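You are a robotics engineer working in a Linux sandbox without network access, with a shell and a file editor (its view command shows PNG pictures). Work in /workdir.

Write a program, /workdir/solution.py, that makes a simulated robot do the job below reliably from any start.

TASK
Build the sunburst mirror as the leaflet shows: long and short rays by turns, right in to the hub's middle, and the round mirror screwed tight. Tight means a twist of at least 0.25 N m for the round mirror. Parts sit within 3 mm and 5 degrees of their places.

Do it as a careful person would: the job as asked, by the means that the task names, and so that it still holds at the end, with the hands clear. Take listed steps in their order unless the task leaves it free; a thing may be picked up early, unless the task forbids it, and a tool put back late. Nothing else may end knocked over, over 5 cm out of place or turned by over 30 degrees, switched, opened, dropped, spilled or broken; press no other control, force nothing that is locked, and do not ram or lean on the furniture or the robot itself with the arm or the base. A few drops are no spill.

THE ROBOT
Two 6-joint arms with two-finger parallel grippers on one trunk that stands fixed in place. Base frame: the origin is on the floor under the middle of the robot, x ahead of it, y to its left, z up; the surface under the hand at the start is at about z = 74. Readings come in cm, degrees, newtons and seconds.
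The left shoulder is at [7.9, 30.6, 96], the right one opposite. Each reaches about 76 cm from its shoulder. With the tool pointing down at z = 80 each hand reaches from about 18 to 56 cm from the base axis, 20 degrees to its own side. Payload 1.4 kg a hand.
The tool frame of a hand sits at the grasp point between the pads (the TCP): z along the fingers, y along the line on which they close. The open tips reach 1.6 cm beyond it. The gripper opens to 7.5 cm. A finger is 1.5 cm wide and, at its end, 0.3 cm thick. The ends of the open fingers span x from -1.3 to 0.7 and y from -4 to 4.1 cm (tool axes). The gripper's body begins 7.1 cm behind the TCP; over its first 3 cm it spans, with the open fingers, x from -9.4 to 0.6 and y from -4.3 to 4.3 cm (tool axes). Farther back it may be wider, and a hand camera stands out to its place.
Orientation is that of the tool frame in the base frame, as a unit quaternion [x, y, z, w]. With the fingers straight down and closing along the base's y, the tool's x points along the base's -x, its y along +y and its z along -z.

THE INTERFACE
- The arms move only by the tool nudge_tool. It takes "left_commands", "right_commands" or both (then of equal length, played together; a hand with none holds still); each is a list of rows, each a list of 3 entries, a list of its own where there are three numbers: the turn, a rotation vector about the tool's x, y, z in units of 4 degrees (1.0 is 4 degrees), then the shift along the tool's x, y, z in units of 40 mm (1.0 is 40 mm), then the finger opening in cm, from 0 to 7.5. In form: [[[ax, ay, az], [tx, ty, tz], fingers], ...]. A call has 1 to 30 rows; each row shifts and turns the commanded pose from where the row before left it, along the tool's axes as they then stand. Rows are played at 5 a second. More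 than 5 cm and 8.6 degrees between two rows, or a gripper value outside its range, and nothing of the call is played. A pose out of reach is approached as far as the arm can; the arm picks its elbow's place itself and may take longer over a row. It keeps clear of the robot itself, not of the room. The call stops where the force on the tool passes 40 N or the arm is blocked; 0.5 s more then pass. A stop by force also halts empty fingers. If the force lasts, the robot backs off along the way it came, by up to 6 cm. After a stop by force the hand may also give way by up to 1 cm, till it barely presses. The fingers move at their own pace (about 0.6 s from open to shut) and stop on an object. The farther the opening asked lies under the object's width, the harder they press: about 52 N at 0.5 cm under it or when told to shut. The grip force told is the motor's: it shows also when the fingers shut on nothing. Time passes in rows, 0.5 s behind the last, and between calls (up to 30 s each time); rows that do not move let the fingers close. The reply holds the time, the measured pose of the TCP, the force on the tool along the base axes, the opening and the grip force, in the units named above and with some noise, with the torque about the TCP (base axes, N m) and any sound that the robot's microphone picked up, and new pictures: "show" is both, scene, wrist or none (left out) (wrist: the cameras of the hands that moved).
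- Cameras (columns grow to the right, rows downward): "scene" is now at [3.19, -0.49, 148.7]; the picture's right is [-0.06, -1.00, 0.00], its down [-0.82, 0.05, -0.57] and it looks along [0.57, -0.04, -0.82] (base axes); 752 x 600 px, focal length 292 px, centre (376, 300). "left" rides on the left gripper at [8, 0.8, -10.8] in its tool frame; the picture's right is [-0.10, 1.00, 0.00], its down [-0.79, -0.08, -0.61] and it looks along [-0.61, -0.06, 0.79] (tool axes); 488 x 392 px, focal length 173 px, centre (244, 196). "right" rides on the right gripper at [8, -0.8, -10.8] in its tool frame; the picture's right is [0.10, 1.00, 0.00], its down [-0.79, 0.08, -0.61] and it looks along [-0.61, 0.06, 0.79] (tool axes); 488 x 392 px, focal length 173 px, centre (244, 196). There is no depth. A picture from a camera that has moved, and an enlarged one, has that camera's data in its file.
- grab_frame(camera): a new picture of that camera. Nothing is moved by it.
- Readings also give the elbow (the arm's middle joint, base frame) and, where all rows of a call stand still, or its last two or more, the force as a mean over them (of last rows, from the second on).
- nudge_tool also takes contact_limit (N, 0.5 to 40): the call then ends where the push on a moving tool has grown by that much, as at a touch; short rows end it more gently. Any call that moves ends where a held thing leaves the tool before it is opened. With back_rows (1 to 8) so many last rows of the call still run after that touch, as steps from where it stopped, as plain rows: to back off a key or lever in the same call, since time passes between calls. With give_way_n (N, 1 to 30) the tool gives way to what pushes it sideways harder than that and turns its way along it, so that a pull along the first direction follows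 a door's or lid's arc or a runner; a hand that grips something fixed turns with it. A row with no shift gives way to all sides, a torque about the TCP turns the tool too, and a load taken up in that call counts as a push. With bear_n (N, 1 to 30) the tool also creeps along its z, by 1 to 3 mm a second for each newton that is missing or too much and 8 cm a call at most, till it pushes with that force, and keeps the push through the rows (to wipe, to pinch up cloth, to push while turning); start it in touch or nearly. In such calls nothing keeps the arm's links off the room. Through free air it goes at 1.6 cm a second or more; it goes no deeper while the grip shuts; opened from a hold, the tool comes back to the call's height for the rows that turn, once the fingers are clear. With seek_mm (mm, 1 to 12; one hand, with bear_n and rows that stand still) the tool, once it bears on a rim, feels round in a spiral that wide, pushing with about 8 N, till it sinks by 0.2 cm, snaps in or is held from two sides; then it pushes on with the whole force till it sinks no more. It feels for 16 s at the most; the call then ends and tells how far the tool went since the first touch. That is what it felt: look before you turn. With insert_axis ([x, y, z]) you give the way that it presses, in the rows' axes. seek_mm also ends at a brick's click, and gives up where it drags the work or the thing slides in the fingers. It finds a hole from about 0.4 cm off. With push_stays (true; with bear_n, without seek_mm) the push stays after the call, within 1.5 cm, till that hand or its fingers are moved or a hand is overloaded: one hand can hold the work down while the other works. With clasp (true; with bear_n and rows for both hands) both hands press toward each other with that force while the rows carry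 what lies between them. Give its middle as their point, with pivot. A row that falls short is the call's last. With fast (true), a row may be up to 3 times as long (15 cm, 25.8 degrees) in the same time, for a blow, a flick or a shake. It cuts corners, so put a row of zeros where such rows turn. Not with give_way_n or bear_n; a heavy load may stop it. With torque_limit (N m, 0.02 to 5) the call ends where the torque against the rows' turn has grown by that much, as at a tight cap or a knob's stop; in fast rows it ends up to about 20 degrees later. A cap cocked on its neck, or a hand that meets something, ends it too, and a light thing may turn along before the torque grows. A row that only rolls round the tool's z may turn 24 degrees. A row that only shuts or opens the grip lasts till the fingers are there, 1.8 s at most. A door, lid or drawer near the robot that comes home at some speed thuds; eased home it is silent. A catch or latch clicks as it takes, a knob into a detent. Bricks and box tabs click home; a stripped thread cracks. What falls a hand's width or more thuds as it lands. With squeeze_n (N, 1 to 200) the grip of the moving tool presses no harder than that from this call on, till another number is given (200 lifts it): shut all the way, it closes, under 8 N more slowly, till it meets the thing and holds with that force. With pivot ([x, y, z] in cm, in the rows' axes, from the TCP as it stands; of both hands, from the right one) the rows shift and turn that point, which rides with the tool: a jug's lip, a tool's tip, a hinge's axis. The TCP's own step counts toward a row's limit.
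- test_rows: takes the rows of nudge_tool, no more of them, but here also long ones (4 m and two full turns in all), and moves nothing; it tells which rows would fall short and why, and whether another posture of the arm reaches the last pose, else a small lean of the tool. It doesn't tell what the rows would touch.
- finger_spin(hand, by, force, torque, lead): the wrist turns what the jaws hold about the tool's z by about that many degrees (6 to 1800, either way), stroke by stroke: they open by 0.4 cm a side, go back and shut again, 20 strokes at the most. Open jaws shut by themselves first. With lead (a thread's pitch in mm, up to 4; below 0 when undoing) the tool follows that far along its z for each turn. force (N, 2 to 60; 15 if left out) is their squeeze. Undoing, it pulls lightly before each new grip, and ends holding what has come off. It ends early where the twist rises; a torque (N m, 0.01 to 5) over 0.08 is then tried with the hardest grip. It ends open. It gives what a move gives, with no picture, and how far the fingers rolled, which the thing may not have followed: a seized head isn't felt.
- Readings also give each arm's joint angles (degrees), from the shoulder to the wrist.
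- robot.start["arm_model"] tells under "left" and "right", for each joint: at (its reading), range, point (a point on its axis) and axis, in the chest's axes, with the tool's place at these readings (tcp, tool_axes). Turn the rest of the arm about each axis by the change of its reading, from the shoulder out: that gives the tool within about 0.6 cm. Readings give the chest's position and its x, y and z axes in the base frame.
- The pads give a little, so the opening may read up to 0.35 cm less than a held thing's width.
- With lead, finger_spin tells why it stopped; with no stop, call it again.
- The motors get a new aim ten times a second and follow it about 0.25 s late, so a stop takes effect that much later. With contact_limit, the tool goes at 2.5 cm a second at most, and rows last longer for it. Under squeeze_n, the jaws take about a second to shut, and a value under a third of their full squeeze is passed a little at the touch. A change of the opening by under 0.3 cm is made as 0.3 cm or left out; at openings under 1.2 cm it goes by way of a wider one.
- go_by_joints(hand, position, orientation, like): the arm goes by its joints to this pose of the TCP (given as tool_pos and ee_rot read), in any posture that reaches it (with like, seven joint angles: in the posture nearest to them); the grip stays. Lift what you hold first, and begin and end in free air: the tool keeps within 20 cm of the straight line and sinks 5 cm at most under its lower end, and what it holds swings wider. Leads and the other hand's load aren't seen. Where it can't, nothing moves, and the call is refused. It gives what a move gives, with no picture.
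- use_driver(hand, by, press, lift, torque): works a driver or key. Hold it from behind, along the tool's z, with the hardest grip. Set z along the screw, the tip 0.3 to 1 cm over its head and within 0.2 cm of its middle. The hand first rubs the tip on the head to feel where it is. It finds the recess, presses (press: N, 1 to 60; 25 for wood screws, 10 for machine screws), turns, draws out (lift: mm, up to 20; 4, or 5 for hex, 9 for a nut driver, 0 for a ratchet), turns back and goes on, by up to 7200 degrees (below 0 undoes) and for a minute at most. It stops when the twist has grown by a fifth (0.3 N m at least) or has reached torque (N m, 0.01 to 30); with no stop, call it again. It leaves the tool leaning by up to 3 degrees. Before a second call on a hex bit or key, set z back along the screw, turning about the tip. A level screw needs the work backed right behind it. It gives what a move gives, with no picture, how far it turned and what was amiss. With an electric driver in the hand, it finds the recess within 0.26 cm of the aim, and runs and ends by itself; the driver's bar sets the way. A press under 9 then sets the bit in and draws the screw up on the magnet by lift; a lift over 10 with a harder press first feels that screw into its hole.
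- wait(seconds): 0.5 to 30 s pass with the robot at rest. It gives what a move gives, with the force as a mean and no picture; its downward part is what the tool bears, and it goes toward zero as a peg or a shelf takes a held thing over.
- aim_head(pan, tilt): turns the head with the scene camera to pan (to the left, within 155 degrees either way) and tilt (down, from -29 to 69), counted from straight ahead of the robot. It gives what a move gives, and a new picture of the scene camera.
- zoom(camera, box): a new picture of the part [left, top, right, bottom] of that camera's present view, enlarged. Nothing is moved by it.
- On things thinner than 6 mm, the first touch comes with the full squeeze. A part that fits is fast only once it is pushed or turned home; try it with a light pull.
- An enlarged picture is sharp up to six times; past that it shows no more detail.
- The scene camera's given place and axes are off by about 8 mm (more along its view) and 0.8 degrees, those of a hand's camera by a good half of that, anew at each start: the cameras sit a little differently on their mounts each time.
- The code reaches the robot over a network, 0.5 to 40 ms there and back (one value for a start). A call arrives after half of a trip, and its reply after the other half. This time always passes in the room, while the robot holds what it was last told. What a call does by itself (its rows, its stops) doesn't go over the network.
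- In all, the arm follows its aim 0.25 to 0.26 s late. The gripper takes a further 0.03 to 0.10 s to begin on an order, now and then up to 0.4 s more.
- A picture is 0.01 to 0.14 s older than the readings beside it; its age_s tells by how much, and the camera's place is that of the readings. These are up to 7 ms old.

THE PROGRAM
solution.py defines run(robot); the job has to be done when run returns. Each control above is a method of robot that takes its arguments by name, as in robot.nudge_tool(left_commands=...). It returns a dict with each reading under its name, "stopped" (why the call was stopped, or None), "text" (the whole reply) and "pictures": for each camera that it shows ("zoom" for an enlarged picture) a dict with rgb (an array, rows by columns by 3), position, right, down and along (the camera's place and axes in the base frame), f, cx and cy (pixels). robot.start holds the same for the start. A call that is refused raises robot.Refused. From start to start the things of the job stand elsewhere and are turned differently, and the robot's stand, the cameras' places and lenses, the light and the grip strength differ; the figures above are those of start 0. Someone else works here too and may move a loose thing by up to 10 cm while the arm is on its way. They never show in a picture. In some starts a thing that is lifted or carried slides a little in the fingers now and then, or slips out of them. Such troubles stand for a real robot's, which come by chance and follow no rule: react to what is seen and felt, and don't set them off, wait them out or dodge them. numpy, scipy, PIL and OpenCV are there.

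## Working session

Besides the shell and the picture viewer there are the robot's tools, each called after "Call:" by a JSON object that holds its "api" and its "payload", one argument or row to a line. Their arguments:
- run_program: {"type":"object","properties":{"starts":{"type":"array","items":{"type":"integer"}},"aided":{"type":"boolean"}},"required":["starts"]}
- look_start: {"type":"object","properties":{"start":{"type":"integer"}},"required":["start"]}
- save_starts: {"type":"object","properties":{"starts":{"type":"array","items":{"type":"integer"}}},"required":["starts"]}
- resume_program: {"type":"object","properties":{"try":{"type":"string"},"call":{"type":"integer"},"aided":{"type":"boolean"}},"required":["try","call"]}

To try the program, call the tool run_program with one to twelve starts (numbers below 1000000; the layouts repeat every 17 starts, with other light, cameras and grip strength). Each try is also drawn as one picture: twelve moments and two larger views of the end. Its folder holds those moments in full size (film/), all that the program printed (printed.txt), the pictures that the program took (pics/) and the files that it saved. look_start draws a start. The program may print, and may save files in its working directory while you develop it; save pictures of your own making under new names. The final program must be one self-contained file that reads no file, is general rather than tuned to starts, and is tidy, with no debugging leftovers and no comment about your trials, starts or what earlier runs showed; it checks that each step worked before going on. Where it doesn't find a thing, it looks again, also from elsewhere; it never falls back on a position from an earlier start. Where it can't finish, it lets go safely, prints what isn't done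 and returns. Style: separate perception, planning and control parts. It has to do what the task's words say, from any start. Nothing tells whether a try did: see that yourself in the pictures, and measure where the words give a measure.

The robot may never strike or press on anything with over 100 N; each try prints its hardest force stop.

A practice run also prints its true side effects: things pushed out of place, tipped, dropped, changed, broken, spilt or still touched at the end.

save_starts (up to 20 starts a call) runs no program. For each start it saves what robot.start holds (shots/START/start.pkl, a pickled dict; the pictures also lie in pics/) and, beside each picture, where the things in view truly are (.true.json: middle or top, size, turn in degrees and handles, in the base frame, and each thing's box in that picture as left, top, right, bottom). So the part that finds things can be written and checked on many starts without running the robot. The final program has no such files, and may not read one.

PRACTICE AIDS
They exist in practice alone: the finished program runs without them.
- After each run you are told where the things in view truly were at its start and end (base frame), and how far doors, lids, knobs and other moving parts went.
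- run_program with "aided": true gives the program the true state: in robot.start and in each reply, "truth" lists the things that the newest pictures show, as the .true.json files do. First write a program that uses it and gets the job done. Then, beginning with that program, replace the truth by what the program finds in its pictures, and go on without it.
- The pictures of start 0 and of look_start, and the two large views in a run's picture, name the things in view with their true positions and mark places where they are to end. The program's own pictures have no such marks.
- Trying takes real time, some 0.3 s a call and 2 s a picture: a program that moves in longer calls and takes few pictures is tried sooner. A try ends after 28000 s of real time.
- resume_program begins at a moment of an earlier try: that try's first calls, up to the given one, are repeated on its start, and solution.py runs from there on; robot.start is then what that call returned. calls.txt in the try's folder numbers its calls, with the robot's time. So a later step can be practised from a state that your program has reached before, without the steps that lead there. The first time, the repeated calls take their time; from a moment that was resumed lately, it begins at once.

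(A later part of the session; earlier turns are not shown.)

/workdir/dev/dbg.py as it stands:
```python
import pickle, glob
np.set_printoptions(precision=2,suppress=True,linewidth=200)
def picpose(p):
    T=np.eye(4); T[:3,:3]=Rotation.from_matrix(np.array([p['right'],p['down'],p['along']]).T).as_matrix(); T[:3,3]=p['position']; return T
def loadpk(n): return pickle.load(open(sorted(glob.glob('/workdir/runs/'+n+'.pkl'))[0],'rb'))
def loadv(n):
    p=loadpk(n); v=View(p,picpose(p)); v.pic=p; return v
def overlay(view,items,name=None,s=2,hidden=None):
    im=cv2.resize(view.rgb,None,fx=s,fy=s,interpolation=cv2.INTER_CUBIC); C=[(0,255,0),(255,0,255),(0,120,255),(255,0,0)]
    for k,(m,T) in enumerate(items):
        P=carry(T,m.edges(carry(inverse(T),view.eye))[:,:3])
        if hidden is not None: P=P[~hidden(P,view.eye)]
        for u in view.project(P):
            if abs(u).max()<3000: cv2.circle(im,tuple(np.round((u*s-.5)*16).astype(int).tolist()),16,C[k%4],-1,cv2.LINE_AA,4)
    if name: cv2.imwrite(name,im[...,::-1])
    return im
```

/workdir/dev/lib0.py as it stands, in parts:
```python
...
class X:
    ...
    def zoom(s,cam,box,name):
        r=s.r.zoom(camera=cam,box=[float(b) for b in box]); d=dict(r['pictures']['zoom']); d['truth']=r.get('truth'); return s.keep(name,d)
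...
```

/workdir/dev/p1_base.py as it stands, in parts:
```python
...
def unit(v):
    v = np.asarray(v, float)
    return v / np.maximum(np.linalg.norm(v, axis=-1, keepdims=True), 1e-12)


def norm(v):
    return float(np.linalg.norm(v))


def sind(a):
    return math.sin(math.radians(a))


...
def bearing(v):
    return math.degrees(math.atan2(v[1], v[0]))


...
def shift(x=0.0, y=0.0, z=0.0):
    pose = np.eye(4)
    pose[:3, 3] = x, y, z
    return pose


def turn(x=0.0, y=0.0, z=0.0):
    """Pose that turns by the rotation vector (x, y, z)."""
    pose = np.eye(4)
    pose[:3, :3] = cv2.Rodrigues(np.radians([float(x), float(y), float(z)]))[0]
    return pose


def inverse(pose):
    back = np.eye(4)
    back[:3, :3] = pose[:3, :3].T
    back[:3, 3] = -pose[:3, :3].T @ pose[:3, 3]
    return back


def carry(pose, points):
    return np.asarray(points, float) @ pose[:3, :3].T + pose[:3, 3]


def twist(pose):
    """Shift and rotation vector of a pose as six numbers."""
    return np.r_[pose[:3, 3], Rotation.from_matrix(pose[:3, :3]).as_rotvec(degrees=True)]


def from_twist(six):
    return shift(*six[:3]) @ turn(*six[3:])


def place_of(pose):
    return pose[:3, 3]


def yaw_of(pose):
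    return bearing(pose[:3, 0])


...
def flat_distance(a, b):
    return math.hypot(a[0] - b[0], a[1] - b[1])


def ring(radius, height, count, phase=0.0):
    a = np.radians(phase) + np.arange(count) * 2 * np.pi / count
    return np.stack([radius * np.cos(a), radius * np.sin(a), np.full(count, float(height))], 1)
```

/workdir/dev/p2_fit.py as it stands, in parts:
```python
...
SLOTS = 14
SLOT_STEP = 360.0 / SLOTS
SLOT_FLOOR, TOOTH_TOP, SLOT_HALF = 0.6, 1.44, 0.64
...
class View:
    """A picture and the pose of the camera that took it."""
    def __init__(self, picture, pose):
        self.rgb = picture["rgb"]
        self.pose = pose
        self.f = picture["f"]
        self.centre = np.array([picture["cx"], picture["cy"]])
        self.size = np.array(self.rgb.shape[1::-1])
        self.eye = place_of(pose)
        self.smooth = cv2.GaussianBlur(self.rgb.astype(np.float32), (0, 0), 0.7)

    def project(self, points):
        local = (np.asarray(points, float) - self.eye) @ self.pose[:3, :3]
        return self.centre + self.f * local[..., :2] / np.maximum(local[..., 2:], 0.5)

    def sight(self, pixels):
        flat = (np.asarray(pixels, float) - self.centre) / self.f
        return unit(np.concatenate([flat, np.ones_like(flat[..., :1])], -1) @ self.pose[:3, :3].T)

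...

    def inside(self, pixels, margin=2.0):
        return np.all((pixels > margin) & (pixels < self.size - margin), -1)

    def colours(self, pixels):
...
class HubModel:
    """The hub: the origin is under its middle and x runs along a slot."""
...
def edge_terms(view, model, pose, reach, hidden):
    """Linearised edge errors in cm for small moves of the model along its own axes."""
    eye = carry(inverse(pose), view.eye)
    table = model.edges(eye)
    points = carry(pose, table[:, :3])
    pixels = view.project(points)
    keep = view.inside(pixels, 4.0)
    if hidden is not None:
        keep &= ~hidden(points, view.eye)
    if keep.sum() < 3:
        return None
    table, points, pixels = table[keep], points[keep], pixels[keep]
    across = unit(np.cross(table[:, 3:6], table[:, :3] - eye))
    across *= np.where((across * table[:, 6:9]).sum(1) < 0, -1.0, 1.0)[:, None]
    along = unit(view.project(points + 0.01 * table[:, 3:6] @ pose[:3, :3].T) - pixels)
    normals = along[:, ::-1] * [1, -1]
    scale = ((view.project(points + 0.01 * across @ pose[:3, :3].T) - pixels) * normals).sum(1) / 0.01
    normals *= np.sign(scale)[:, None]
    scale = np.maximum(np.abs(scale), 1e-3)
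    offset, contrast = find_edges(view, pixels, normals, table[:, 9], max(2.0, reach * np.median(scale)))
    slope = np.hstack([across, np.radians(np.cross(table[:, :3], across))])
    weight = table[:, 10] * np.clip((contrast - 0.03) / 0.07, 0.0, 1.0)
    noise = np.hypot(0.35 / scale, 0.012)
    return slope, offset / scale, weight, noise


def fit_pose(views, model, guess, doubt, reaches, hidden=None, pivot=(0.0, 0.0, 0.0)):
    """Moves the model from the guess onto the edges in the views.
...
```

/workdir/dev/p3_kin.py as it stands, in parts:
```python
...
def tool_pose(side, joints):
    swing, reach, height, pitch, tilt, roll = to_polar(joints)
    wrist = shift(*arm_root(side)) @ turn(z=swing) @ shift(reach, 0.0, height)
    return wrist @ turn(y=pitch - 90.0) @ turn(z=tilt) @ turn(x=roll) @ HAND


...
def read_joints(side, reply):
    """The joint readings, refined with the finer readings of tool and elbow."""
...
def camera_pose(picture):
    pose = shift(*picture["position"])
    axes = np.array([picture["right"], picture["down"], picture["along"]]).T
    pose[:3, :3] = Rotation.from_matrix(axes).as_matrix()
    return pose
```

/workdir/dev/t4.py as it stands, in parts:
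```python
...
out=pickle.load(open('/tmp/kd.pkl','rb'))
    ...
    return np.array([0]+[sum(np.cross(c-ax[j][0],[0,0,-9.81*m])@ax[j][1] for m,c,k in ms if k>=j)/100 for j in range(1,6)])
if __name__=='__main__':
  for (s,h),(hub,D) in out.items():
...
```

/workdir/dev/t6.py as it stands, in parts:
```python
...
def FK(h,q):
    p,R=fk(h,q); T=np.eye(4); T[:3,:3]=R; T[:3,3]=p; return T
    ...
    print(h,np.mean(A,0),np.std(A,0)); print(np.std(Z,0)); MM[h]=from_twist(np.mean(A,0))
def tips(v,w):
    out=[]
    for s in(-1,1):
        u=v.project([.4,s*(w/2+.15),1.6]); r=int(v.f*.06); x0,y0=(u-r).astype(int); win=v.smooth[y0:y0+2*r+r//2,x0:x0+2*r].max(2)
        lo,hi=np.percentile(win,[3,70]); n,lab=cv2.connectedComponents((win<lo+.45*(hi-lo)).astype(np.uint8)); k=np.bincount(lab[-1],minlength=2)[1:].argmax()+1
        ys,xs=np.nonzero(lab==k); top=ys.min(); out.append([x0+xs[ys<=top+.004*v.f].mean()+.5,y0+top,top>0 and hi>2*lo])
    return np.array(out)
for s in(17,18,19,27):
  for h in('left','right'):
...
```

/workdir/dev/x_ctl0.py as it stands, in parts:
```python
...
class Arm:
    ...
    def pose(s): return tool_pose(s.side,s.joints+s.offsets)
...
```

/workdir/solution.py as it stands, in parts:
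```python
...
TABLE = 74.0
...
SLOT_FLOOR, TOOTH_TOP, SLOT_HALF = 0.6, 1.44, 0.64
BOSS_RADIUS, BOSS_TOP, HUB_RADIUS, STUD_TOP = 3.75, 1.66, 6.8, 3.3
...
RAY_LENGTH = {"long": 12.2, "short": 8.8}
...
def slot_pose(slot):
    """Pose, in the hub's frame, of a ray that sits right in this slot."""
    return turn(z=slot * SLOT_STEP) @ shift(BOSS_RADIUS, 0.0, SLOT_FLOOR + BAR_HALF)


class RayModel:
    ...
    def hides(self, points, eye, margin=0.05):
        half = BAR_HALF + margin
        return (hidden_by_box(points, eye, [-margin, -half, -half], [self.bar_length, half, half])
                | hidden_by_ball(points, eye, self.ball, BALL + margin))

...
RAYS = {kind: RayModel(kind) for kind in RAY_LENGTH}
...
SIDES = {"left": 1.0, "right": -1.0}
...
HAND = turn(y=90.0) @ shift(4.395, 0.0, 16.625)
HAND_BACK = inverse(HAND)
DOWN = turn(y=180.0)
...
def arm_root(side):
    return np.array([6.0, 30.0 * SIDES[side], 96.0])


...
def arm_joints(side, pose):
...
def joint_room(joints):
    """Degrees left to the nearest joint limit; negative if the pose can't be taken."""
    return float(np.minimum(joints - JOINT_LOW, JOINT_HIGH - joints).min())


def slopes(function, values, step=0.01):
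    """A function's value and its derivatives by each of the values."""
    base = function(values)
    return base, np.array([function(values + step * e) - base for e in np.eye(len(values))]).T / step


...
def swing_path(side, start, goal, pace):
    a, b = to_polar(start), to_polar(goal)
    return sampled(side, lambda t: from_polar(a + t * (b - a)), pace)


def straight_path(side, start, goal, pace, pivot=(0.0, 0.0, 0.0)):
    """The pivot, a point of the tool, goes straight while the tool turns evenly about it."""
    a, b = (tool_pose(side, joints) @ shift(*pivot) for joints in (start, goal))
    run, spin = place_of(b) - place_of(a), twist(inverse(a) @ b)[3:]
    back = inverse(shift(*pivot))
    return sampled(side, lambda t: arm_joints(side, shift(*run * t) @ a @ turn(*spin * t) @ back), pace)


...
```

```bash
cd /workdir/dev; ls /tmp/kd.pkl || python t3.py >/dev/null; cat > t9.py <<'EOF'
src=open('t4.py').read().split("if __name__")[0]; exec(src)
s6=open('t6.py').read(); exec(s6[s6.index('def tips'):s6.index('for s in(17')])
for (s,h),(hub,D) in out.items():
    M=from_twist(np.mean([twist(d[3]) for d in D],0)); Q=[]
    for d in D:
        T=FK(h,d[0])@d[3]@inverse(M); Q.append(ik(h,T[:3,3],T[:3,:3]))
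    def res(z,n):
        R=[]; C=M@from_twist(z[6:12]); H=hub@shift(z[12],z[13])@turn(z=z[14])
        for q,d in list(zip(Q,D))[:n]:
            e=twist(inverse(FK(h,q+z[:6])@C@d[1])@H); R.append(e/np.hypot(d[2],[.1,.1,.1,.2,.2,.2]))
        return np.r_[np.ravel(R),z[:6]/2.5,z[6:9]/.3,z[9:12]/.3,z[12:15]/[1,.05,1]]
    for n in(30,8):
        r=least_squares(res,np.zeros(15),args=(n,)); z=r.x; C=M@from_twist(z[6:12]); L=[]
        for k in(0,1):
            p=loadpk(f'009_start{s}/{h}_fz{k}'); v=View(p,C); w=p['read'][h+'_width']; t=tips(v,w)
            if t[:,2].all():
                a,b=v.sight(t[:,:2]); k=np.linalg.lstsq(np.stack([-a,b],1),[0,w+.3,0],rcond=None)[0]; L.append((v.eye+(a*k[0]+b*k[1])/2))
        print(s,h,n,'off',z[:6],'dcam',C[:3,3]-M[:3,3],'hub',z[12:],'tips',*L)
EOF
python t9.py
```

```text
/tmp/kd.pkl
17 left 30 off [ 0.58  0.07  0.74 -1.35 -1.91 -1.65] dcam [-0.34 -0.08  0.03] hub [-0.72 -0.   -0.47] tips [ 0.71 -0.22  1.55] [ 0.74 -0.21  1.49]
17 left 8 off [ 0.57  0.52  0.24 -1.46 -1.98 -1.5 ] dcam [-0.24 -0.16 -0.1 ] hub [-0.94 -0.   -0.62] tips [ 0.79 -0.26  1.41] [ 0.83 -0.26  1.35]
17 right 30 off [-1.53 -0.01  1.12 -1.77  1.76 -2.88] dcam [ 0.95 -0.07 -1.1 ] hub [-0.64 -0.04 -0.16] tips [ 1.7  -0.41 -0.06] [0.63 0.07 1.15]
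17 right 8 off [-1.02 -0.36  1.24 -1.54  1.71 -2.38] dcam [ 0.87 -0.17 -0.85] hub [-0.27 -0.03 -0.16] tips [ 1.55 -0.49  0.3 ] [ 0.56 -0.05  1.41]
18 left 30 off [ 3.41  1.   -0.46  2.62  0.95  0.26] dcam [-0.26  0.17  0.21] hub [1.3  0.35 0.98] tips [ 1.04 -0.4   1.46] [ 1.18 -0.37  1.23]
18 left 8 off [ 2.65  0.76 -0.54  2.38  0.59 -0.12] dcam [-0.16  0.28  0.4 ] hub [0.47 0.11 0.59] tips [ 1.07 -0.32  1.6 ] [ 1.21 -0.29  1.37]
18 right 30 off [-1.09  0.83  0.66  1.14 -0.04  1.32] dcam [-0.17 -0.06  0.62] hub [-0.32  0.   -0.37] tips [0.8  0.09 0.94] [0.86 0.07 0.82]
18 right 8 off [-1.31  0.49  1.56  0.74  0.31  1.95] dcam [-0.06 -0.16  0.52] hub [-0.48  0.   -1.22] tips [0.8  0.03 0.77] [0.87 0.01 0.65]
19 left 30 off [-0.59  0.13  0.75  1.23 -0.19  0.12] dcam [ 0.46 -0.05 -0.47] hub [-1.51  0.12 -0.7 ] tips [ 2.35  0.6  -0.8 ]
19 left 8 off [-0.05  0.2   0.19  1.76 -0.32 -0.12] dcam [ 0.47  0.16 -0.29] hub [-1.13  0.04  0.1 ] tips [ 2.52  0.62 -0.89]
19 right 30 off [-0.66 -0.47  1.88  0.41 -0.64  1.24] dcam [ 0.08 -0.09 -0.47] hub [-0.91  0.01 -1.28] tips
19 right 8 off [-0.95 -1.03  2.35  0.19 -0.35  0.91] dcam [ 0.18 -0.   -0.4 ] hub [-0.89  0.01 -1.3 ] tips
27 left 30 off [ 0.13  0.16  0.07 -4.02  0.45 -0.5 ] dcam [-0.35  0.05 -0.56] hub [-1.62  0.01  0.71] tips [ 1.08 -0.01  0.37] [0.71 0.16 1.  ]
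27 left 8 off [-0.07  0.37 -0.21 -3.82  0.67 -0.71] dcam [-0.16  0.07 -0.53] hub [-1.65  0.01  0.67] tips [1.18 0.02 0.35] [0.81 0.19 0.98]
27 right 30 off [-0.95  0.92  0.12 -5.13  0.55  4.74] dcam [-0.11  0.75 -0.06] hub [-2.32 -0.01 -0.3 ] tips [0.72 0.15 1.01] [0.75 0.15 0.94]
27 right 8 off [-0.46 -0.3   1.58 -5.54  0.25  5.39] dcam [-0.1   0.65  0.18] hub [-1.8  -0.01 -0.54] tips [0.72 0.   1.25] [0.76 0.   1.17]
```

```bash
cd /workdir/dev; cat > p2b_hand.py <<'EOF'
# ---------------------------------------------------------------------------
# Perception: the hub and the hand's own fingers
# ---------------------------------------------------------------------------

FINGER_TIP = np.array([0.75, 0.15, 1.3])
FINGER_END = 1.6
FINGER = np.array([[x, y, z] for z, xs, thick in ((1.7, (0.1, 0.9), 0.45), (-1.5, (-2.4, -0.2), 1.2),
                                                  (-7.1, (-8.0, -0.6), 3.3))
                   for x in xs for y in (-0.08, thick)])
PALM = np.array([[x, y, z] for x in (-9.4, 0.6) for y in (-4.8, 4.8) for z in (-7.1, -10.0)])


def sample(image, pixels):
    return cv2.remap(image, (pixels - 0.5).astype(np.float32), None, cv2.INTER_LINEAR,
                     borderMode=cv2.BORDER_REPLICATE)


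def hand_mask(view, tool, opening):
    """The pixels of a hand's picture that show the hand itself."""
    mask = np.zeros(view.rgb.shape[:2], np.uint8)
    finger = FINGER + [0.0, opening / 2, 0.0]
    for body in (finger, finger * [1, -1, 1], PALM):
        pixels = np.clip(view.project(carry(tool, body)), -20000, 20000)
        cv2.fillConvexPoly(mask, cv2.convexHull(pixels.astype(np.int32)), 1)
    return mask


def seek_hub(view, guess, radius, turns):
    """Coarse pose of the hub near the guess, from its dark teeth and lighter slots, and a score."""
    colour = cv2.GaussianBlur(view.rgb.astype(np.float32), (0, 0), 1.0) + 3.0
    brown = np.clip(np.log(colour[..., 0] * colour[..., 2] / colour[..., 1] ** 2), -0.35, 0.15)
    toothy = brown - 0.3 * np.log(colour.mean(2))
    line = np.arange(-radius, radius + 0.1, 0.25)
    shifts = np.array([[x, y, z] for z in (0.0, -1.0, 1.0) for x in line for y in line])
    best = (-1.0, guess)
    for yaw in turns:
        teeth, slots = (
            view.project(carry(guess, shifts[:, None] + np.concatenate([ring(r, z, SLOTS, a) for r in (4.9, 5.6, 6.3)])))
            for z, a in ((TOOTH_TOP, yaw + SLOT_STEP / 2), (1.2, yaw)))
        score = np.clip(sample(toothy, teeth) - sample(toothy, slots), -0.3, 0.3).mean(1)
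        if score.max() > best[0]:
            best = (float(score.max()), guess @ shift(*shifts[score.argmax()]) @ turn(z=yaw))
    return best


def find_hub(view, guess, radius, filled=None):
    """The hub within the radius of the guess, however it is turned; None if it isn't seen."""
    coarse = seek_hub(view, guess, radius, np.arange(-4, 5) * SLOT_STEP / 9)[1]
    fit = fit_pose([view], HubModel(filled), coarse, [1, 1, 1, 4, 4, 4], [0.4, 0.3, 0.2, 0.1, 0.06, 0.06])
    return fit if fit.support > 0.7 and fit.count > 80 else None


def find_fingertips(views, tool, opening):
    """Lines of sight, in the camera's axes, to both fingertips; the views share one zoom."""
    light = np.array([v.smooth.max(2) for v in views])
    backdrop = np.percentile(light, 70, axis=0)
    view, sights = views[0], []
    for side in (-1, 1):
        tip = view.project(carry(tool, (FINGER_TIP + [0, opening / 2, 0]) * [1, side, 1]))
        half = int(0.08 * view.f)
        left, top = (tip - half).astype(int)
        window = cv2.resize(backdrop[top:top + 2 * half, left:left + 2 * half], None, fx=4, fy=4,
                            interpolation=cv2.INTER_CUBIC)
        dark, bright = np.percentile(window, [2, 50])
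        labels = cv2.connectedComponents((window < (dark + bright) / 2).astype(np.uint8))[1]
        rows, columns = np.nonzero(labels == np.bincount(labels[-1], minlength=2)[1:].argmax() + 1)
        if len(rows) == 0 or rows.min() == 0 or bright < 1.7 * dark:
            return None
        end = rows <= rows.min() + 0.016 * view.f
        pixel = np.array([left + (columns[end].mean() + 0.5) / 4, top + rows.min() / 4])
        sights.append(view.sight(pixel) @ view.pose[:3, :3])
    return np.array(sights)


EOF
python - <<'EOF'
import re
s=open('p2_fit.py').read()
s=s.replace("""        self.smooth = cv2.GaussianBlur(self.rgb.astype(np.float32), (0, 0), 0.7)
""","""        self.smooth = cv2.GaussianBlur(self.rgb.astype(np.float32), (0, 0), 0.7)
        self.mask = np.zeros(self.rgb.shape[:2], np.uint8)
""")
s=s.replace("""    def inside(self, pixels, margin=2.0):
        return np.all((pixels > margin) & (pixels < self.size - margin), -1)
""","""    def shows(self, pixels, margin=2.0):
        \"\"\"Which pixels lie in the picture and aren't masked.\"\"\"
        whole = np.clip(pixels, 0, self.size - 1).astype(int)
        return np.all((pixels > margin) & (pixels < self.size - margin), -1) & (self.mask[whole[..., 1], whole[..., 0]] == 0)
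""")
s=s.replace("view.inside(","view.shows(")
open('p2_fit.py','w').write(s)
EOF
cat > env.py <<'EOF'
for f in ('p1_base','p2_fit','p2b_hand','p3_kin','dbg'): exec(open(f'/workdir/dev/{f}.py').read())
EOF
cat > t10.py <<'EOF'
exec(open('env.py').read())
ims=[]
for n,h in(('009_start17/left_f0','left'),('009_start18/right_f1','right'),('009_start17/left_fz1','left')):
    p=loadpk(n); v=View(p,camera_pose(p)); T=tool_pose(h,read_joints(h,p['read'])); m=hand_mask(v,T,p['read'][h+'_width']); im=p['rgb'].copy()
    cv2.drawContours(im,cv2.findContours(m,cv2.RETR_LIST,cv2.CHAIN_APPROX_NONE)[0],-1,(255,0,0),1); ims.append(im)
cv2.imwrite('/tmp/a.png',np.hstack(ims)[...,::-1])
EOF
python t10.py
```

```text
(no output)
```

View /tmp/a.png

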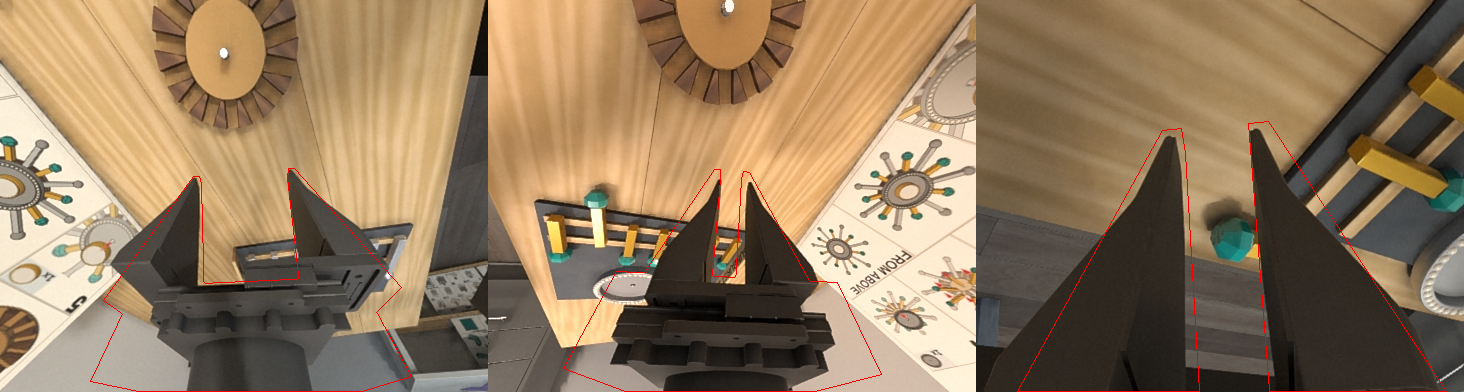

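```bash
cd /workdir/dev; sed -i 's/(-7.1, (-8.0, -0.6), 3.3))/(-7.1, (-8.0, -0.6), 3.6))/' p2b_hand.py
cat > p3b_calib.py <<'EOF'
# ---------------------------------------------------------------------------
# Perception: where the arms and cameras truly are
# ---------------------------------------------------------------------------


def same_slots(hub, like):
    """The hub's pose, turned by whole slots to come nearest to the other pose."""
    return hub @ turn(z=round(yaw_of(inverse(hub) @ like) / SLOT_STEP) * SLOT_STEP)


def on_table(pose):
    return shift(pose[0, 3], pose[1, 3], TABLE) @ turn(z=yaw_of(pose))


class Calibration:
    """Joint offsets and camera mounts, found from pictures of the hub and the fingertips.

    The unknowns are six joint offsets for each arm, six mount errors for each
    camera, and place and turn of the hub for each spell in which it lay still.
    """

    OFFSETS = {"left": slice(0, 6), "right": slice(6, 12)}
    MOUNTS = {"left": slice(12, 18), "right": slice(18, 24), "scene": slice(24, 30)}
    DOUBT = np.r_[[2.0] * 12, ([0.35] * 3 + [0.35] * 3) * 2, 0.5, 0.5, 0.8, [0.5] * 3]

    def __init__(self, told):
        self.told = told
        self.values = np.zeros(30)
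        self.sightings = []
        self.tips = {}

    def offsets(self, side):
        return self.values[self.OFFSETS[side]]

    def mount(self, camera, values=None):
        values = self.values if values is None else values
        return self.told[camera] @ from_twist(values[self.MOUNTS[camera]])

    def camera(self, camera, joints=None, values=None):
        values = self.values if values is None else values
        if camera == "scene":
            return self.mount(camera, values)
        return tool_pose(camera, joints + values[self.OFFSETS[camera]]) @ self.mount(camera, values)

    def hub(self, spell=None, values=None):
        values = self.values if values is None else values
        x, y, yaw = values[30:].reshape(-1, 3)[-1 if spell is None else spell]
        return shift(x, y, TABLE) @ turn(z=yaw)

    def begin_spell(self, hub):
        self.values = np.r_[self.values, hub[:2, 3], yaw_of(hub)]

    def add(self, camera, joints, view, fit):
        noise = np.hypot(fit.spread, [0.08, 0.08, 0.08, 0.2, 0.2, 0.2])
        self.sightings.append((camera, joints, inverse(view.pose) @ fit.pose, noise, len(self.values) // 3 - 11))

    def misfits(self, values):
        rows = []
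        for camera, joints, seen, noise, spell in self.sightings:
            hub = self.hub(spell, values)
            rows.append(twist(inverse(same_slots(self.camera(camera, joints, values) @ seen, hub)) @ hub) / noise)
        for side, (sights, opening) in self.tips.items():
            tips = (FINGER_TIP + [0, opening / 2, 0]) * [[1, -1, 1], [1, 1, 1]]
            rows.append(np.ravel(unit(carry(inverse(self.mount(side, values)), tips)) - sights) / 0.002)
        return np.concatenate(rows + [values[:30] / self.DOUBT])

    def solve(self):
        for _ in range(3):
            error, slope = slopes(self.misfits, self.values)
            trust = 1.0 / np.sqrt(1.0 + (error / 3.0) ** 2)
            trust[-30:] = 1.0
            self.values = self.values - np.linalg.lstsq(slope * trust[:, None], error * trust, rcond=None)[0]


EOF
cat > p4_ctl.py <<'EOF'
# ---------------------------------------------------------------------------
# Control: the arms and the cameras
# ---------------------------------------------------------------------------

DRAG = np.array([0.27, 1.1, 0.8, 0.5, 0.6, 0.75])
STICK = np.array([0.4, 2.1, 1.1, 0.65, 0.6, 0.6])
TAP_GAIN = np.array([0.45, 0.45, 0.5, 0.38, 0.3, 0.33])
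TAP_SCATTER = np.array([0.07, 0.16, 0.11, 0.06, 0.05, 0.05])
JOINT_SETS = [np.array([code >> j & 1 for j in range(6)], bool) for code in range(1, 64)]
FINE = np.array([0.04, 0.04, 0.1, 0.9, 0.9, 0.6])
COARSE = np.array([0.12, 0.12, 0.12, 1.2, 1.2, 1.2])


class Blocked(Exception):
    """A move was stopped or can't be made."""


class Link:
    """Passes calls on to the robot and keeps the newest readings."""

    def __init__(self, robot):
        self.robot = robot
        self.reply = robot.start
        self.calls = 0  #dbg

    def call(self, name, **arguments):
        reply = getattr(self.robot, name)(**arguments)
        self.calls += 1  #dbg
        if "left_tool_pos" in reply:
            self.reply = reply
        return reply

    def picture(self, camera, box=None):
        if box is None:
            reply = self.call("grab_frame", camera=camera)
        else:
            reply = self.call("zoom", camera=camera, box=[float(edge) for edge in box])
        TRUTH[:] = reply.get("truth") or []  #dbg
        return reply["pictures"][camera if box is None else "zoom"]


def choose_taps(error, slope):
    """The joint steps that best take away the error, allowing for how each joint scatters."""
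    best, steps = error @ error, np.zeros(6)
    for chosen in JOINT_SETS:
        part = slope[:, chosen]
        effect = (part ** 2).sum(0)
        move = -np.linalg.solve(part.T @ part + np.diag(0.03 * effect), part.T @ error)
        left = error + part @ move
        cost = left @ left + 0.4 * effect @ (TAP_SCATTER[chosen] ** 2 + (0.15 * move) ** 2)
        if cost < best:
            best, steps = cost, np.zeros(6)
            steps[chosen] = move
    return steps


class Arm:
    """One arm. Its joints stick, so moves lead them and short taps settle them.

    joints and aim are in the terms of the readings; poses are true ones.
    """

    def __init__(self, link, side, calibration):
        self.link, self.side, self.calibration = link, side, calibration
        self.opening = 7.5
        self.resume()

    def resume(self):
        """Takes up control where the robot has set the aim by itself."""
        self.joints = read_joints(self.side, self.link.reply)
        self.aim = self.joints.copy()
        self.bias = np.zeros(6)

    @property
    def offsets(self):
        return self.calibration.offsets(self.side)

    @property
    def pose(self):
        return tool_pose(self.side, self.joints + self.offsets)

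    @property
    def width(self):
        return self.link.reply[self.side + "_width"]

    def solve(self, pose):
        return arm_joints(self.side, pose) - self.offsets

    def reaches(self, pose, room=0.0):
        return joint_room(self.solve(pose)) >= room

    def rows_to(self, aims):
        """Rows for nudge_tool that lead through these aims, each with the aim that it ends at."""
        rows, last = [], self.aim
        for aim in aims:
            step = twist(inverse(tool_pose(self.side, last)) @ tool_pose(self.side, aim))
            parts = max(1, math.ceil(max(norm(step[:3]) / 4.7, norm(step[3:]) / 8.1)))
            marks = np.linspace(last, aim, parts + 1)
            for a, b in zip(marks, marks[1:]):
                step = twist(inverse(tool_pose(self.side, a)) @ tool_pose(self.side, b)) / 4.0
                rows.append(([step[3:].tolist(), step[:3].tolist(), float(self.opening)], b))
            last = aim
        return rows

    def play(self, aims, **options):
        rows = self.rows_to(aims)
        for first in range(0, len(rows), 30):
            part = rows[first:first + 30]
            reply = self.link.call("nudge_tool", **{self.side + "_commands": [row for row, _ in part]}, **options)
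            self.joints, self.aim = read_joints(self.side, reply), part[-1][1]
            if reply["stopped"]:
                note("STOP", self.side, reply["stopped"], reply[self.side + "_force"])  #dbg
                self.resume()
                raise Blocked(reply["stopped"])

    def follow(self, path):
        """Goes through these joints, leading each joint by its friction."""
        start = mark = self.joints
        way, aims = np.zeros(6), []
        for joints in path:
            moved = np.abs(joints - mark) > 0.1
            way, mark = np.where(moved, np.sign(joints - mark), way), np.where(moved, joints, mark)
            aims.append(joints + self.bias + way * DRAG)
        self.play(aims + aims[-1:])
        LOG.append(dict(tag="follow", side=self.side, q0=start, goal=path[-1], q=self.joints, way=way, bias=self.bias.copy()))  #dbg
        self.bias += 0.2 * np.clip(path[-1] - self.joints, -1.0, 1.0) * (np.abs(path[-1] - start) > 1.0)

    def swing(self, joints, pace=3.3):
        self.follow(swing_path(self.side, self.joints, joints, pace))

    def glide(self, pose, pace=1.5, pivot=(0.0, 0.0, 0.0)):
        path = straight_path(self.side, self.joints + self.offsets, arm_joints(self.side, pose), pace, pivot)
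        self.follow([joints - self.offsets for joints in path])

    def settle(self, pose, point=(0.0, 0.0, 0.0), tolerance=COARSE, taps=8):
        """Taps the joints till the tool has the pose, judged at the given point of the tool."""
        goal = inverse(pose @ shift(*point))
        extra, joint = np.zeros((2, 6)), np.arange(6)

        def miss(joints):
            return twist(goal @ tool_pose(self.side, joints + self.offsets) @ shift(*point)) / tolerance

        for _ in range(taps):
            error, slope = slopes(miss, self.joints)
            steps = np.clip(choose_taps(error, slope), -0.7, 0.7)
            if np.abs(error).max() < 1.0 or not steps.any():
                break
            way, start = np.sign(steps), self.joints
            lead = way * (STICK + extra[(way > 0) * 1, joint]) + steps / TAP_GAIN
            self.play([start + self.bias + lead, start + self.bias + steps])
            short = way * (steps - (self.joints - start))
            LOG.append(dict(tag="tap", side=self.side, q0=start, steps=steps, q=self.joints, lead=lead, bias=self.bias.copy(), n=_))  #dbg
            extra[(way > 0) * 1, joint] += np.clip(0.6 * short / TAP_GAIN, -0.4, 0.5)
        self.bias += 0.15 * (extra[1] - extra[0])
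        LOG.append(dict(tag="settle", n=_, err=miss(self.joints) * tolerance, tol=tolerance))  #dbg

    def grip(self, opening, **options):
        """Eases the joints, then opens or shuts the fingers."""
        self.play([self.joints + self.bias])
        self.opening = opening
        self.play([self.aim], **options)

    def look(self, box=None):
        """A new picture of the hand's camera, with the hand itself masked."""
        picture = self.link.picture(self.side, box)
        self.joints = read_joints(self.side, self.link.reply)
        view = View(picture, self.calibration.camera(self.side, self.joints))
        view.mask = hand_mask(view, self.pose, self.width)
        keep_view(self, view, picture)  #dbg
        return view


EOF
cat > x_dbg.py <<'EOF'
import pickle, base64, zlib
np.set_printoptions(precision=2,suppress=True,linewidth=220)
LOG=[]; TRUTH=[]; NOTES=[]; VIEWS=[]; CTX={}
def note(*a):
    l=CTX.get('link'); NOTES.append((f"[{l.calls} {l.reply['time_s']:.0f}s v{len(VIEWS)-1}] " if l else '')+' '.join(f'{x:.2f}' if isinstance(x,float) else str(x) for x in a))
    open('notes.txt','a').write(NOTES[-1]+'\n')
def keep(name,obj): pickle.dump(obj,open(name+'.pkl','wb'))
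def keep_view(arm,view,picture):
    d=dict(f=view.f,cx=picture['cx'],cy=picture['cy'],pose=view.pose,truth=list(TRUTH),jpg=cv2.imencode('.png',view.rgb[...,::-1])[1])
    if arm is not None: d.update(side=arm.side,q=arm.joints,tool=arm.pose,w=arm.width)
    view.rec=d; keep(f'v{len(VIEWS):03d}',d); VIEWS.append(1)
def checkpoint(name,obj):
    l=CTX['link']; r,p=l.robot,l.reply; l.robot=l.reply=None; keep('cp_'+name,obj); l.robot,l.reply=r,p; note('checkpoint',name)
EOF
cat >> dbg.py <<'EOF'
def rv_(run,n):
    d=loadpk(f'{run}/v{n:03d}'); d['rgb']=cv2.imdecode(d['jpg'],1)[...,::-1].copy(); v=View(d,d['pose']); v.rec=d
    if 'tool' in d: v.mask=hand_mask(v,d['tool'],d['w'])
    return v
def show(ims,cols=3,name='/tmp/a.png',s=1.0):
    h=max(i.shape[0] for i in ims); w=max(i.shape[1] for i in ims); W=np.zeros((h*((len(ims)+cols-1)//cols),w*min(cols,len(ims)),3),np.uint8)
    for k,i in enumerate(ims): W[k//cols*h:k//cols*h+i.shape[0],k%cols*w:k%cols*w+i.shape[1]]=i
    if s!=1: W=cv2.resize(W,None,fx=s,fy=s,interpolation=cv2.INTER_AREA)
    cv2.imwrite(name,W[...,::-1])
EOF
cat > e7.py <<'EOF'
CAL_BOX=[122,10,366,206]; PLACE_BOX=[112,0,376,212.07]
GRIP={'long':5.0,'short':4.6}
def parked(side): return arm_joints(side,shift(14,57*SIDES[side],100)@turn(z=75*SIDES[side])@DOWN)
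def posture(arm,point,local,pitch,tilt,roll):
    swing=bearing(point-arm_root(arm.side))
    for _ in range(6):
        axes=turn(z=swing)@turn(y=pitch-90)@turn(z=tilt)@turn(x=roll)@HAND; axes[:3,3]=0
        pose=shift(*point)@axes@inverse(shift(*local)); swing=bearing(place_of(pose@HAND_BACK)-arm_root(arm.side))
    return pose
def travel(arm,pose,height=85):
    if arm.pose[2,3]<height-2.5: arm.glide(shift(z=height-arm.pose[2,3])@arm.pose,2.0)
    up=shift(z=max(0,height-pose[2,3]))@pose
    arm.swing(arm.solve(up))
    if up[2,3]>pose[2,3]+.3: arm.glide(pose)
def calibrate(arm,cal):
    views=[]
    for pitch,tilt,roll,far in((175,0,-100,19),(180,15,-55,22),(155,0,-10,19),(180,0,0,17),(180,-15,55,22),(175,0,100,19),(160,-12,75,20),(160,12,-75,20)):
        local=place_of(cal.mount(arm.side))+far*np.array([-.15,0,.99])
        for p in range(pitch,120,-6):
            pose=posture(arm,place_of(cal.hub()),local,p,tilt,roll)
            if arm.reaches(pose,2): break
        else: continue
        if not views: travel(arm,pose,90)
        else: arm.swing(arm.solve(pose))
        v=arm.look(CAL_BOX); f=find_hub(v,cal.hub(),4.0 if not views else 1.5); views.append(v)
        if f is None: note('no hub'); continue
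        note('cal',arm.side,p,twist(inverse(cal.hub())@same_slots(f.pose,cal.hub())),f.support,f.count)
        cal.add(arm.side,arm.joints,v,f); cal.solve()
    tips=find_fingertips(views,v.pose@inverse(cal.mount(arm.side)),arm.width)
    if tips is not None:
        M=cal.mount(arm.side); a,b=tips@M[:3,:3].T; k=np.linalg.lstsq(np.stack([-a,b],1),[0,arm.width+.3,0],rcond=None)[0]; note('tips',place_of(M)+(a*k[0]+b*k[1])/2,arm.width)
        cal.tips[arm.side]=(tips,arm.width); cal.solve()
    note('offsets',arm.offsets,cal.values[cal.MOUNTS[arm.side]],'hub',twist(cal.hub()),'rms',cal.misfits(cal.values).std())
def truth_of(name,near=None):
    T=[t for t in TRUTH if name in t['name']]
    if near is not None: T.sort(key=lambda t:flat_distance(t['centre'],near))
    return T[0] if T else None
def tray(t):
    L=RAY_LENGTH[t['name'].split()[0]]; return shift(*t['centre'])@turn(z=t['yaw'])@shift(-L/2)
def see_hub(arm,S,v,hidden=None):
    f=fit_pose([v],HubModel(S['filled']),S['hub'],[.5,.5,.2,.6,.6,2],[.5,.3,.2,.1,.06,.06],hidden); return f
def move_hub(arm,S,goal,spin):
    hub=S['hub']; stud=np.array([.1,0,FINGER_END-1.2]); top=carry(hub,[0,0,STUD_TOP-.1]); best=None
    for roll in range(-110,111,10):
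        for pitch in range(180,130,-5):
            a=posture(arm,top,stud,pitch,0,roll); b=shift(*goal[:2])@turn(z=spin)@shift(*-place_of(hub)[:2])@a
            room=min(joint_room(arm.solve(x)) for x in(a,b,shift(z=5)@a,shift(z=5)@b))
            if room>1 and abs(arm.solve(b)[5]-roll-spin)<90:
                c=(180-pitch)*(1+abs(sind(roll)))-min(room,15)*.3
                if best is None or c<best[0]: best=(c,a,b)
                break
    _,a,b=best; arm.grip(3.0); travel(arm,shift(z=3.5)@a)
    v=arm.look(CAL_BOX); f=see_hub(arm,S,v); note('hub before',twist(inverse(hub)@f.pose),f.support,truth_of('hub')); d=place_of(f.pose)-place_of(hub); a=shift(*d)@a; b=shift(z=d[2])@b
    arm.glide(a,1.0); arm.settle(a,stud,FINE); arm.grip(0.0); note('stud width',arm.width,twist(inverse(a)@arm.pose))
    v=arm.look(CAL_BOX); report(S)
    arm.glide(b,1.5,stud); note('end',twist(inverse(b)@arm.pose),arm.link.reply[arm.side+'_force']); arm.grip(3.0); arm.glide(shift(z=4)@b)
    S['hub']=shift(*goal[:2])@turn(z=spin)@shift(*-place_of(hub)[:2])@hub
    v=arm.look(CAL_BOX); f=find_hub(v,S['hub'],1.5,S['filled']); 
    if f: note('hub after',twist(inverse(S['hub'])@same_slots(f.pose,S['hub'])),f.support,truth_of('hub')); S['hub']=on_table(same_slots(f.pose,S['hub']))
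    else: note('hub lost')
def report(S):
    h=truth_of('hub')
    if h:
        R=[(flat_distance(t['centre'],h['centre'])-RAY_LENGTH[t['name'].split()[0]]/2-BOSS_RADIUS,t['centre'][2],t['tilt']) for t in TRUTH if 'ray' in t['name'] and flat_distance(t['centre'],h['centre'])<12]
        note('TRUE hub',h['centre'],h['yaw'],'gaps',' '.join(f'{a:.2f}/{z}/{t}' for a,z,t in R))
def pick(arm,kind,ray):
    hold=shift(GRIP[kind],0,1.1)@DOWN; arm.grip(3.6); travel(arm,shift(z=4)@ray@hold)
    v=arm.look(PLACE_BOX); f=fit_pose([v],RAYS[kind],ray,[.7,.7,.3,1,1,3],[.7,.5,.4,.3,.2,.1,.06,.06],None,(4,0,0))
    t=truth_of(kind,carry(ray,[5,0,0])); note('ray',twist(inverse(ray)@f.pose),f.support,f.count,f.spread,t and t['centre'])
    g=f.pose@hold; arm.glide(g,1.0); arm.settle(g,(0,0,1)); arm.grip(0.0); held=inverse(arm.pose)@f.pose; note('width',arm.width,twist(inverse(g)@arm.pose))
    held=inverse(hold)@shift(*twist(hold@held)[:3]*[1,0,1])
    return held
def place(arm,S,kind,held,slot,mode):
    lift=TOOTH_TOP-SLOT_FLOOR
    def goal(hub,up,gap=.1): return hub@slot_pose(slot)@shift(gap,0,up)@inverse(held)
    travel(arm,goal(S['hub'],lift+2.0)); hub=S['hub']
    for k in range(7):
        v=arm.look(PLACE_BOX); g=arm.pose@held
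        r=fit_pose([v],RAYS[kind],g,[.3,.1,.25,.7,1.5,.7],[.4,.3,.2,.1,.06,.06] if k==0 else [.15,.1,.06,.06],None,(GRIP[kind],0,0)); held=inverse(arm.pose)@r.pose
        back=inverse(r.pose); f=see_hub(arm,dict(S,hub=hub),v,lambda P,e:RAYS[kind].hides(carry(back,P),carry(back,e),.12)); hub=f.pose
        e=twist(inverse(hub@slot_pose(slot)@shift(.1,0,lift+.3))@r.pose)
        note('  held',twist(DOWN@held),r.support,'hub',twist(inverse(S['hub'])@hub),f.support,f.count,'err',e)
        if k and abs(e[0])<.06 and abs(e[1])<.06 and abs(e[2])<.25 and abs(e[5])<1.3: break
        T=goal(hub,lift+.3)
        if k==0: arm.glide(T,.8)
        arm.settle(T,carry(held,[1.2,0,0]),FINE)
    S['hub']=on_table(hub)
    if mode: 
        arm.glide(goal(hub,.15),.4); v=arm.look(PLACE_BOX); note('lowered',twist(inverse(goal(hub,.15))@arm.pose)); report(S)
    arm.grip(2.2); arm.glide(shift(z=4)@arm.pose); S['filled'][slot]=kind
    v=arm.look(); report(S)
def run(robot):
    link=Link(robot); CTX['link']=link
    told={h:inverse(tool_pose(h,read_joints(h,robot.start)))@camera_pose(robot.start['pictures'][h]) for h in SIDES}
    cal=Calibration(told); A={h:Arm(link,h,cal) for h in SIDES}
    for h in A: A[h].swing(parked(h))
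    r=link.call('aim_head',pan=0,tilt=58); sp=r['pictures']['scene']; told['scene']=camera_pose(sp); things=r['truth']; sv=View(sp,told['scene'])
    t=[t for t in things if 'hub' in t['name']][0]; hub=shift(*t['centre'][:2],74)@turn(z=t['yaw']); u=sv.project(place_of(hub))
    v=View(link.picture('scene',[u[0]-62.7,u[1]-50,u[0]+62.7,u[1]+50]),told['scene']); f=find_hub(v,hub,2.5); cal.begin_spell(same_slots(f.pose,hub)); cal.add('scene',None,v,f); note('true hub',t['centre'],t['yaw'])
    try:
        for h in('right','left'):
            calibrate(A[h],cal)
            if h=='right': travel(A[h],tool_pose(h,parked(h)))
        S=dict(hub=cal.hub(),filled={})
        rack={k:[t for t in things if k in t['name'] and t['tilt']==0 and t['centre'][2]==76] for k in RAY_LENGTH}
        y=(np.mean([tray(t)[1,3] for t in rack['long']])+np.mean([tray(t)[1,3] for t in rack['short']]))/2
        move_hub(A['left'],S,np.array([40,y]),0); checkpoint('hub',(link,cal,A,S,rack))
        for kind,h,par in(('long','left',0),('short','right',1)):
            arm=A[h]; n=0
            for t in rack[kind]:
                hold=shift(GRIP[kind],0,1.1)@DOWN
                if not arm.reaches(tray(t)@hold): continue
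                for again in range(2):
                    free=[(joint_room(arm.solve(S['hub']@slot_pose(k)@shift(z=1)@hold)),k) for k in range(par,14,2) if k not in S['filled']]
                    if max(free)[0]>3: break
                    report(S); move_hub(arm,S,place_of(S['hub']),110); arm.look(); report(S)
                held=pick(arm,kind,tray(t)); place(arm,S,kind,held,max(free)[1],n%2); n+=1
            travel(arm,tool_pose(h,parked(h))); checkpoint(kind,(link,cal,A,S,rack))
        link.picture('scene'); report(S)
    finally: keep('log',LOG)
EOF
cat > build.sh <<'EOF'
#!/bin/bash
# build.sh tail.py  -> dev solution
cd /workdir/dev; cat p1_base.py x_dbg.py $(ls p[2-9]*.py | grep -v "${SKIP:-zzzz}") "$@" > ../solution.py; python -m py_compile ../solution.py
EOF
chmod +x build.sh; ./build.sh e7.py; ls p*.py
```

```text
p1_base.py
p2_fit.py
p2b_hand.py
p3_kin.py
p3b_calib.py
p4_ctl.py
plot.py
```

Call:
{"api": "run_program", "payload": {
  "starts": [0],
  "aided": true
}}

```text
start 0: the program crashed; ended at 101 s after 60 calls; force stops 0; side effects: none; picture: runs/011_start0/film.png
truly, at the start (base frame, cm): slotted hub middle [42.0, -12.9, 75.6], turned 119.0 degrees; long ray middle [28.3, 27.4, 76.0], turned 77.0 degrees; short ray middle [23.0, -28.4, 75.0], turned 88.0 degrees; long ray middle [32.6, 26.4, 76.0], turned 77.0 degrees; short ray middle [31.6, -31.4, 76.0], turned -90.0 degrees; long ray middle [36.8, 25.4, 76.0], turned 77.0 degrees; short ray middle [36.0, -31.4, 76.0], turned -90.0 degrees; long ray middle [41.0, 24.4, 76.0], turned 77.0 degrees; short ray middle [40.3, -31.4, 76.0], turned -90.0 degrees; long ray middle [45.3, 23.5, 76.0], turned 77.0 degrees; short ray middle [44.7, -31.4, 76.0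], turned -90.0 degrees; long ray middle [49.5, 22.5, 76.0], turned 77.0 degrees; short ray middle [49.0, -31.4, 76.0], turned -90.0 degrees; long ray middle [53.7, 21.5, 76.0], turned 77.0 degrees; short ray middle [53.4, -31.4, 76.0], turned -90.0 degrees; pearl rimmed plate middle [28.7, -45.8, 75.5], turned 2.0 degrees
truly, at the end (base frame, cm): slotted hub middle [40.4, -5.9, 75.6], turned 116.0 degrees; long ray middle [28.3, 27.4, 76.0], turned 77.0 degrees; short ray middle [23.0, -28.4, 75.0], turned 88.0 degrees; long ray middle [32.6, 26.4, 76.0], turned 77.0 degrees; short ray middle [31.6, -31.4, 76.0], turned -90.0 degrees; long ray middle [36.8, 25.4, 76.0], turned 77.0 degrees; short ray middle [36.0, -31.4, 76.0], turned -90.0 degrees; long ray middle [41.0, 24.4, 76.0], turned 77.0 degrees; short ray middle [40.3, -31.4, 76.0], turned -90.0 degrees; long ray middle [45.3, 23.5, 76.0], turned 77.0 degrees; short ray middle [44.7, -31.4, 76.0], turned -90.0 degrees; long ray middle [49.5, 22.5, 76.0], turned 77.0 degrees; short ray middle [49.0, -31.4, 76.0], turned -90.0 degrees; long ray middle [53.7, 21.5, 76.0], turned 77.0 degrees; short ray middle [53.4, -31.4, 76.0], turned -90.0 degrees; pearl rimmed plate middle [28.7, -45.8, 75.5], turned 2.0 degrees
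Traceback (most recent call last):
  File "solution.py", line 939, in run
    move_hub(A['left'],S,np.array([40,y]),0); checkpoint('hub',(link,cal,A,S,rack))
                                              ~~~~~~~~~~^^^^^^^^^^^^^^^^^^^^^^^^^^^
  File "solution.py", line 111, in checkpoint
    l=CTX['link']; r,p=l.robot,l.reply; l.robot=l.reply=None; keep('cp_'+name,obj); l.robot,l.reply=r,p; note('checkpoint',name)
                                                              ~~~~^^^^^^^^^^^^^^^^
  File "solution.py", line 105, in keep
    def keep(name,obj): pickle.dump(obj,open(name+'.pkl','wb'))
                        ~~~~~~~~~~~^^^^^^^^^^^^^^^^^^^^^^^^^^^^
_pickle.PicklingError: Can't pickle <class '<run_path>.Link'>: import of module '<run_path>' failed
```

```bash
cd /workdir/dev; cat >> x_dbg.py <<'EOF'
import sys, types
__name__='sol'; sys.modules['sol']=types.ModuleType('sol'); sys.modules['sol'].__getattr__=lambda n,g=globals(): g[n] if n in g else (_ for _ in ()).throw(AttributeError(n))
EOF
./build.sh e7.py; cat ../runs/011_start0/notes.txt
```

```text
[4 8s v-1] true hub [42.0, -12.9, 75.6] 119.00
[8 18s v0] cal right 175 [-0.17  1.42  0.29  0.75  1.46 -1.59] 0.96 237
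[10 22s v1] cal right 180 [-0.15  0.26 -0.06  0.65 -0.06 -0.24] 0.92 236
[12 24s v2] cal right 155 [ 0.1  -0.44  0.08 -0.39 -0.27 -0.03] 0.93 235
[14 26s v3] cal right 180 [-0.16  0.05  0.15  0.44 -0.04 -0.09] 0.96 218
[16 29s v4] no hub
[18 32s v5] cal right 175 [-0.11 -0.01 -0.09  0.06 -0.34 -0.16] 0.96 230
[20 35s v6] cal right 160 [ 0.09  0.   -0.1  -0.06  0.07  0.19] 0.93 230
[22 41s v7] cal right 160 [ 0.16  0.    0.01 -0.24 -0.35  0.27] 0.94 234
[22 41s v7] offsets [-0.46 -0.15  0.99 -1.97  1.16 -1.92] [ 0.06 -0.01 -0.15 -0.15  0.06 -0.05] hub [ 42.3  -12.93  74.     0.     0.   119.17] rms 0.57
[27 58s v8] cal left 175 [ 0.49  0.79 -0.06 -0.76 -1.67 -2.89] 0.97 227
[29 61s v9] cal left 156 [ 0.13 -0.52  0.1  -1.09 -0.1   0.48] 0.91 232
[31 64s v10] cal left 155 [ 0.1  -0.41 -0.02 -0.16  0.13  0.3 ] 0.79 189
[33 66s v11] cal left 150 [-0.05  0.21  0.13 -0.13  0.31 -0.04] 0.87 212
[35 69s v12] no hub
[37 72s v13] cal left 175 [-0.09 -0.2   0.13 -0.2  -0.03 -0.37] 0.96 234
[39 74s v14] no hub
[41 80s v15] cal left 160 [ 0.08 -0.22 -0.13  0.08 -0.33  0.4 ] 0.89 222
[41 80s v15] offsets [ 0.83  0.07  0.64 -1.02 -1.92 -1.87] [-0.23  0.21  0.25 -0.11 -0.58 -0.46] hub [ 42.46 -13.26  74.     0.     0.   118.84] rms 0.75
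[46 86s v16] hub before [-0.08 -0.02  0.01  0.5   0.11 -0.02] 0.87 {'name': 'slotted hub', 'centre': [42.0, -12.9, 75.6], 'size': [13.6, 13.6, 3.3], 'yaw': 119.0, 'tilt': 0, 'foot_top_z': [74.0, 77.3]}
[54 95s v16] stud width 0.70 [ 0.29  0.25 -0.54 -1.01  0.46 -0.04]
[55 95s v17] TRUE hub [41.8, -13.1, 76.2] 117.00 gaps 
[56 97s v17] end [ 1.16 -1.03 -0.78  1.45  2.87 -0.33] [2.5, -3.7, 1.5]
[60 101s v18] hub after [-2.13  0.2  -0.04  0.47  0.02 -3.11] 0.92 {'name': 'slotted hub', 'centre': [40.4, -5.9, 75.6], 'size': [13.6, 13.6, 3.3], 'yaw': 116.0, 'tilt': 0, 'foot_top_z': [74.0, 77.3]}
```

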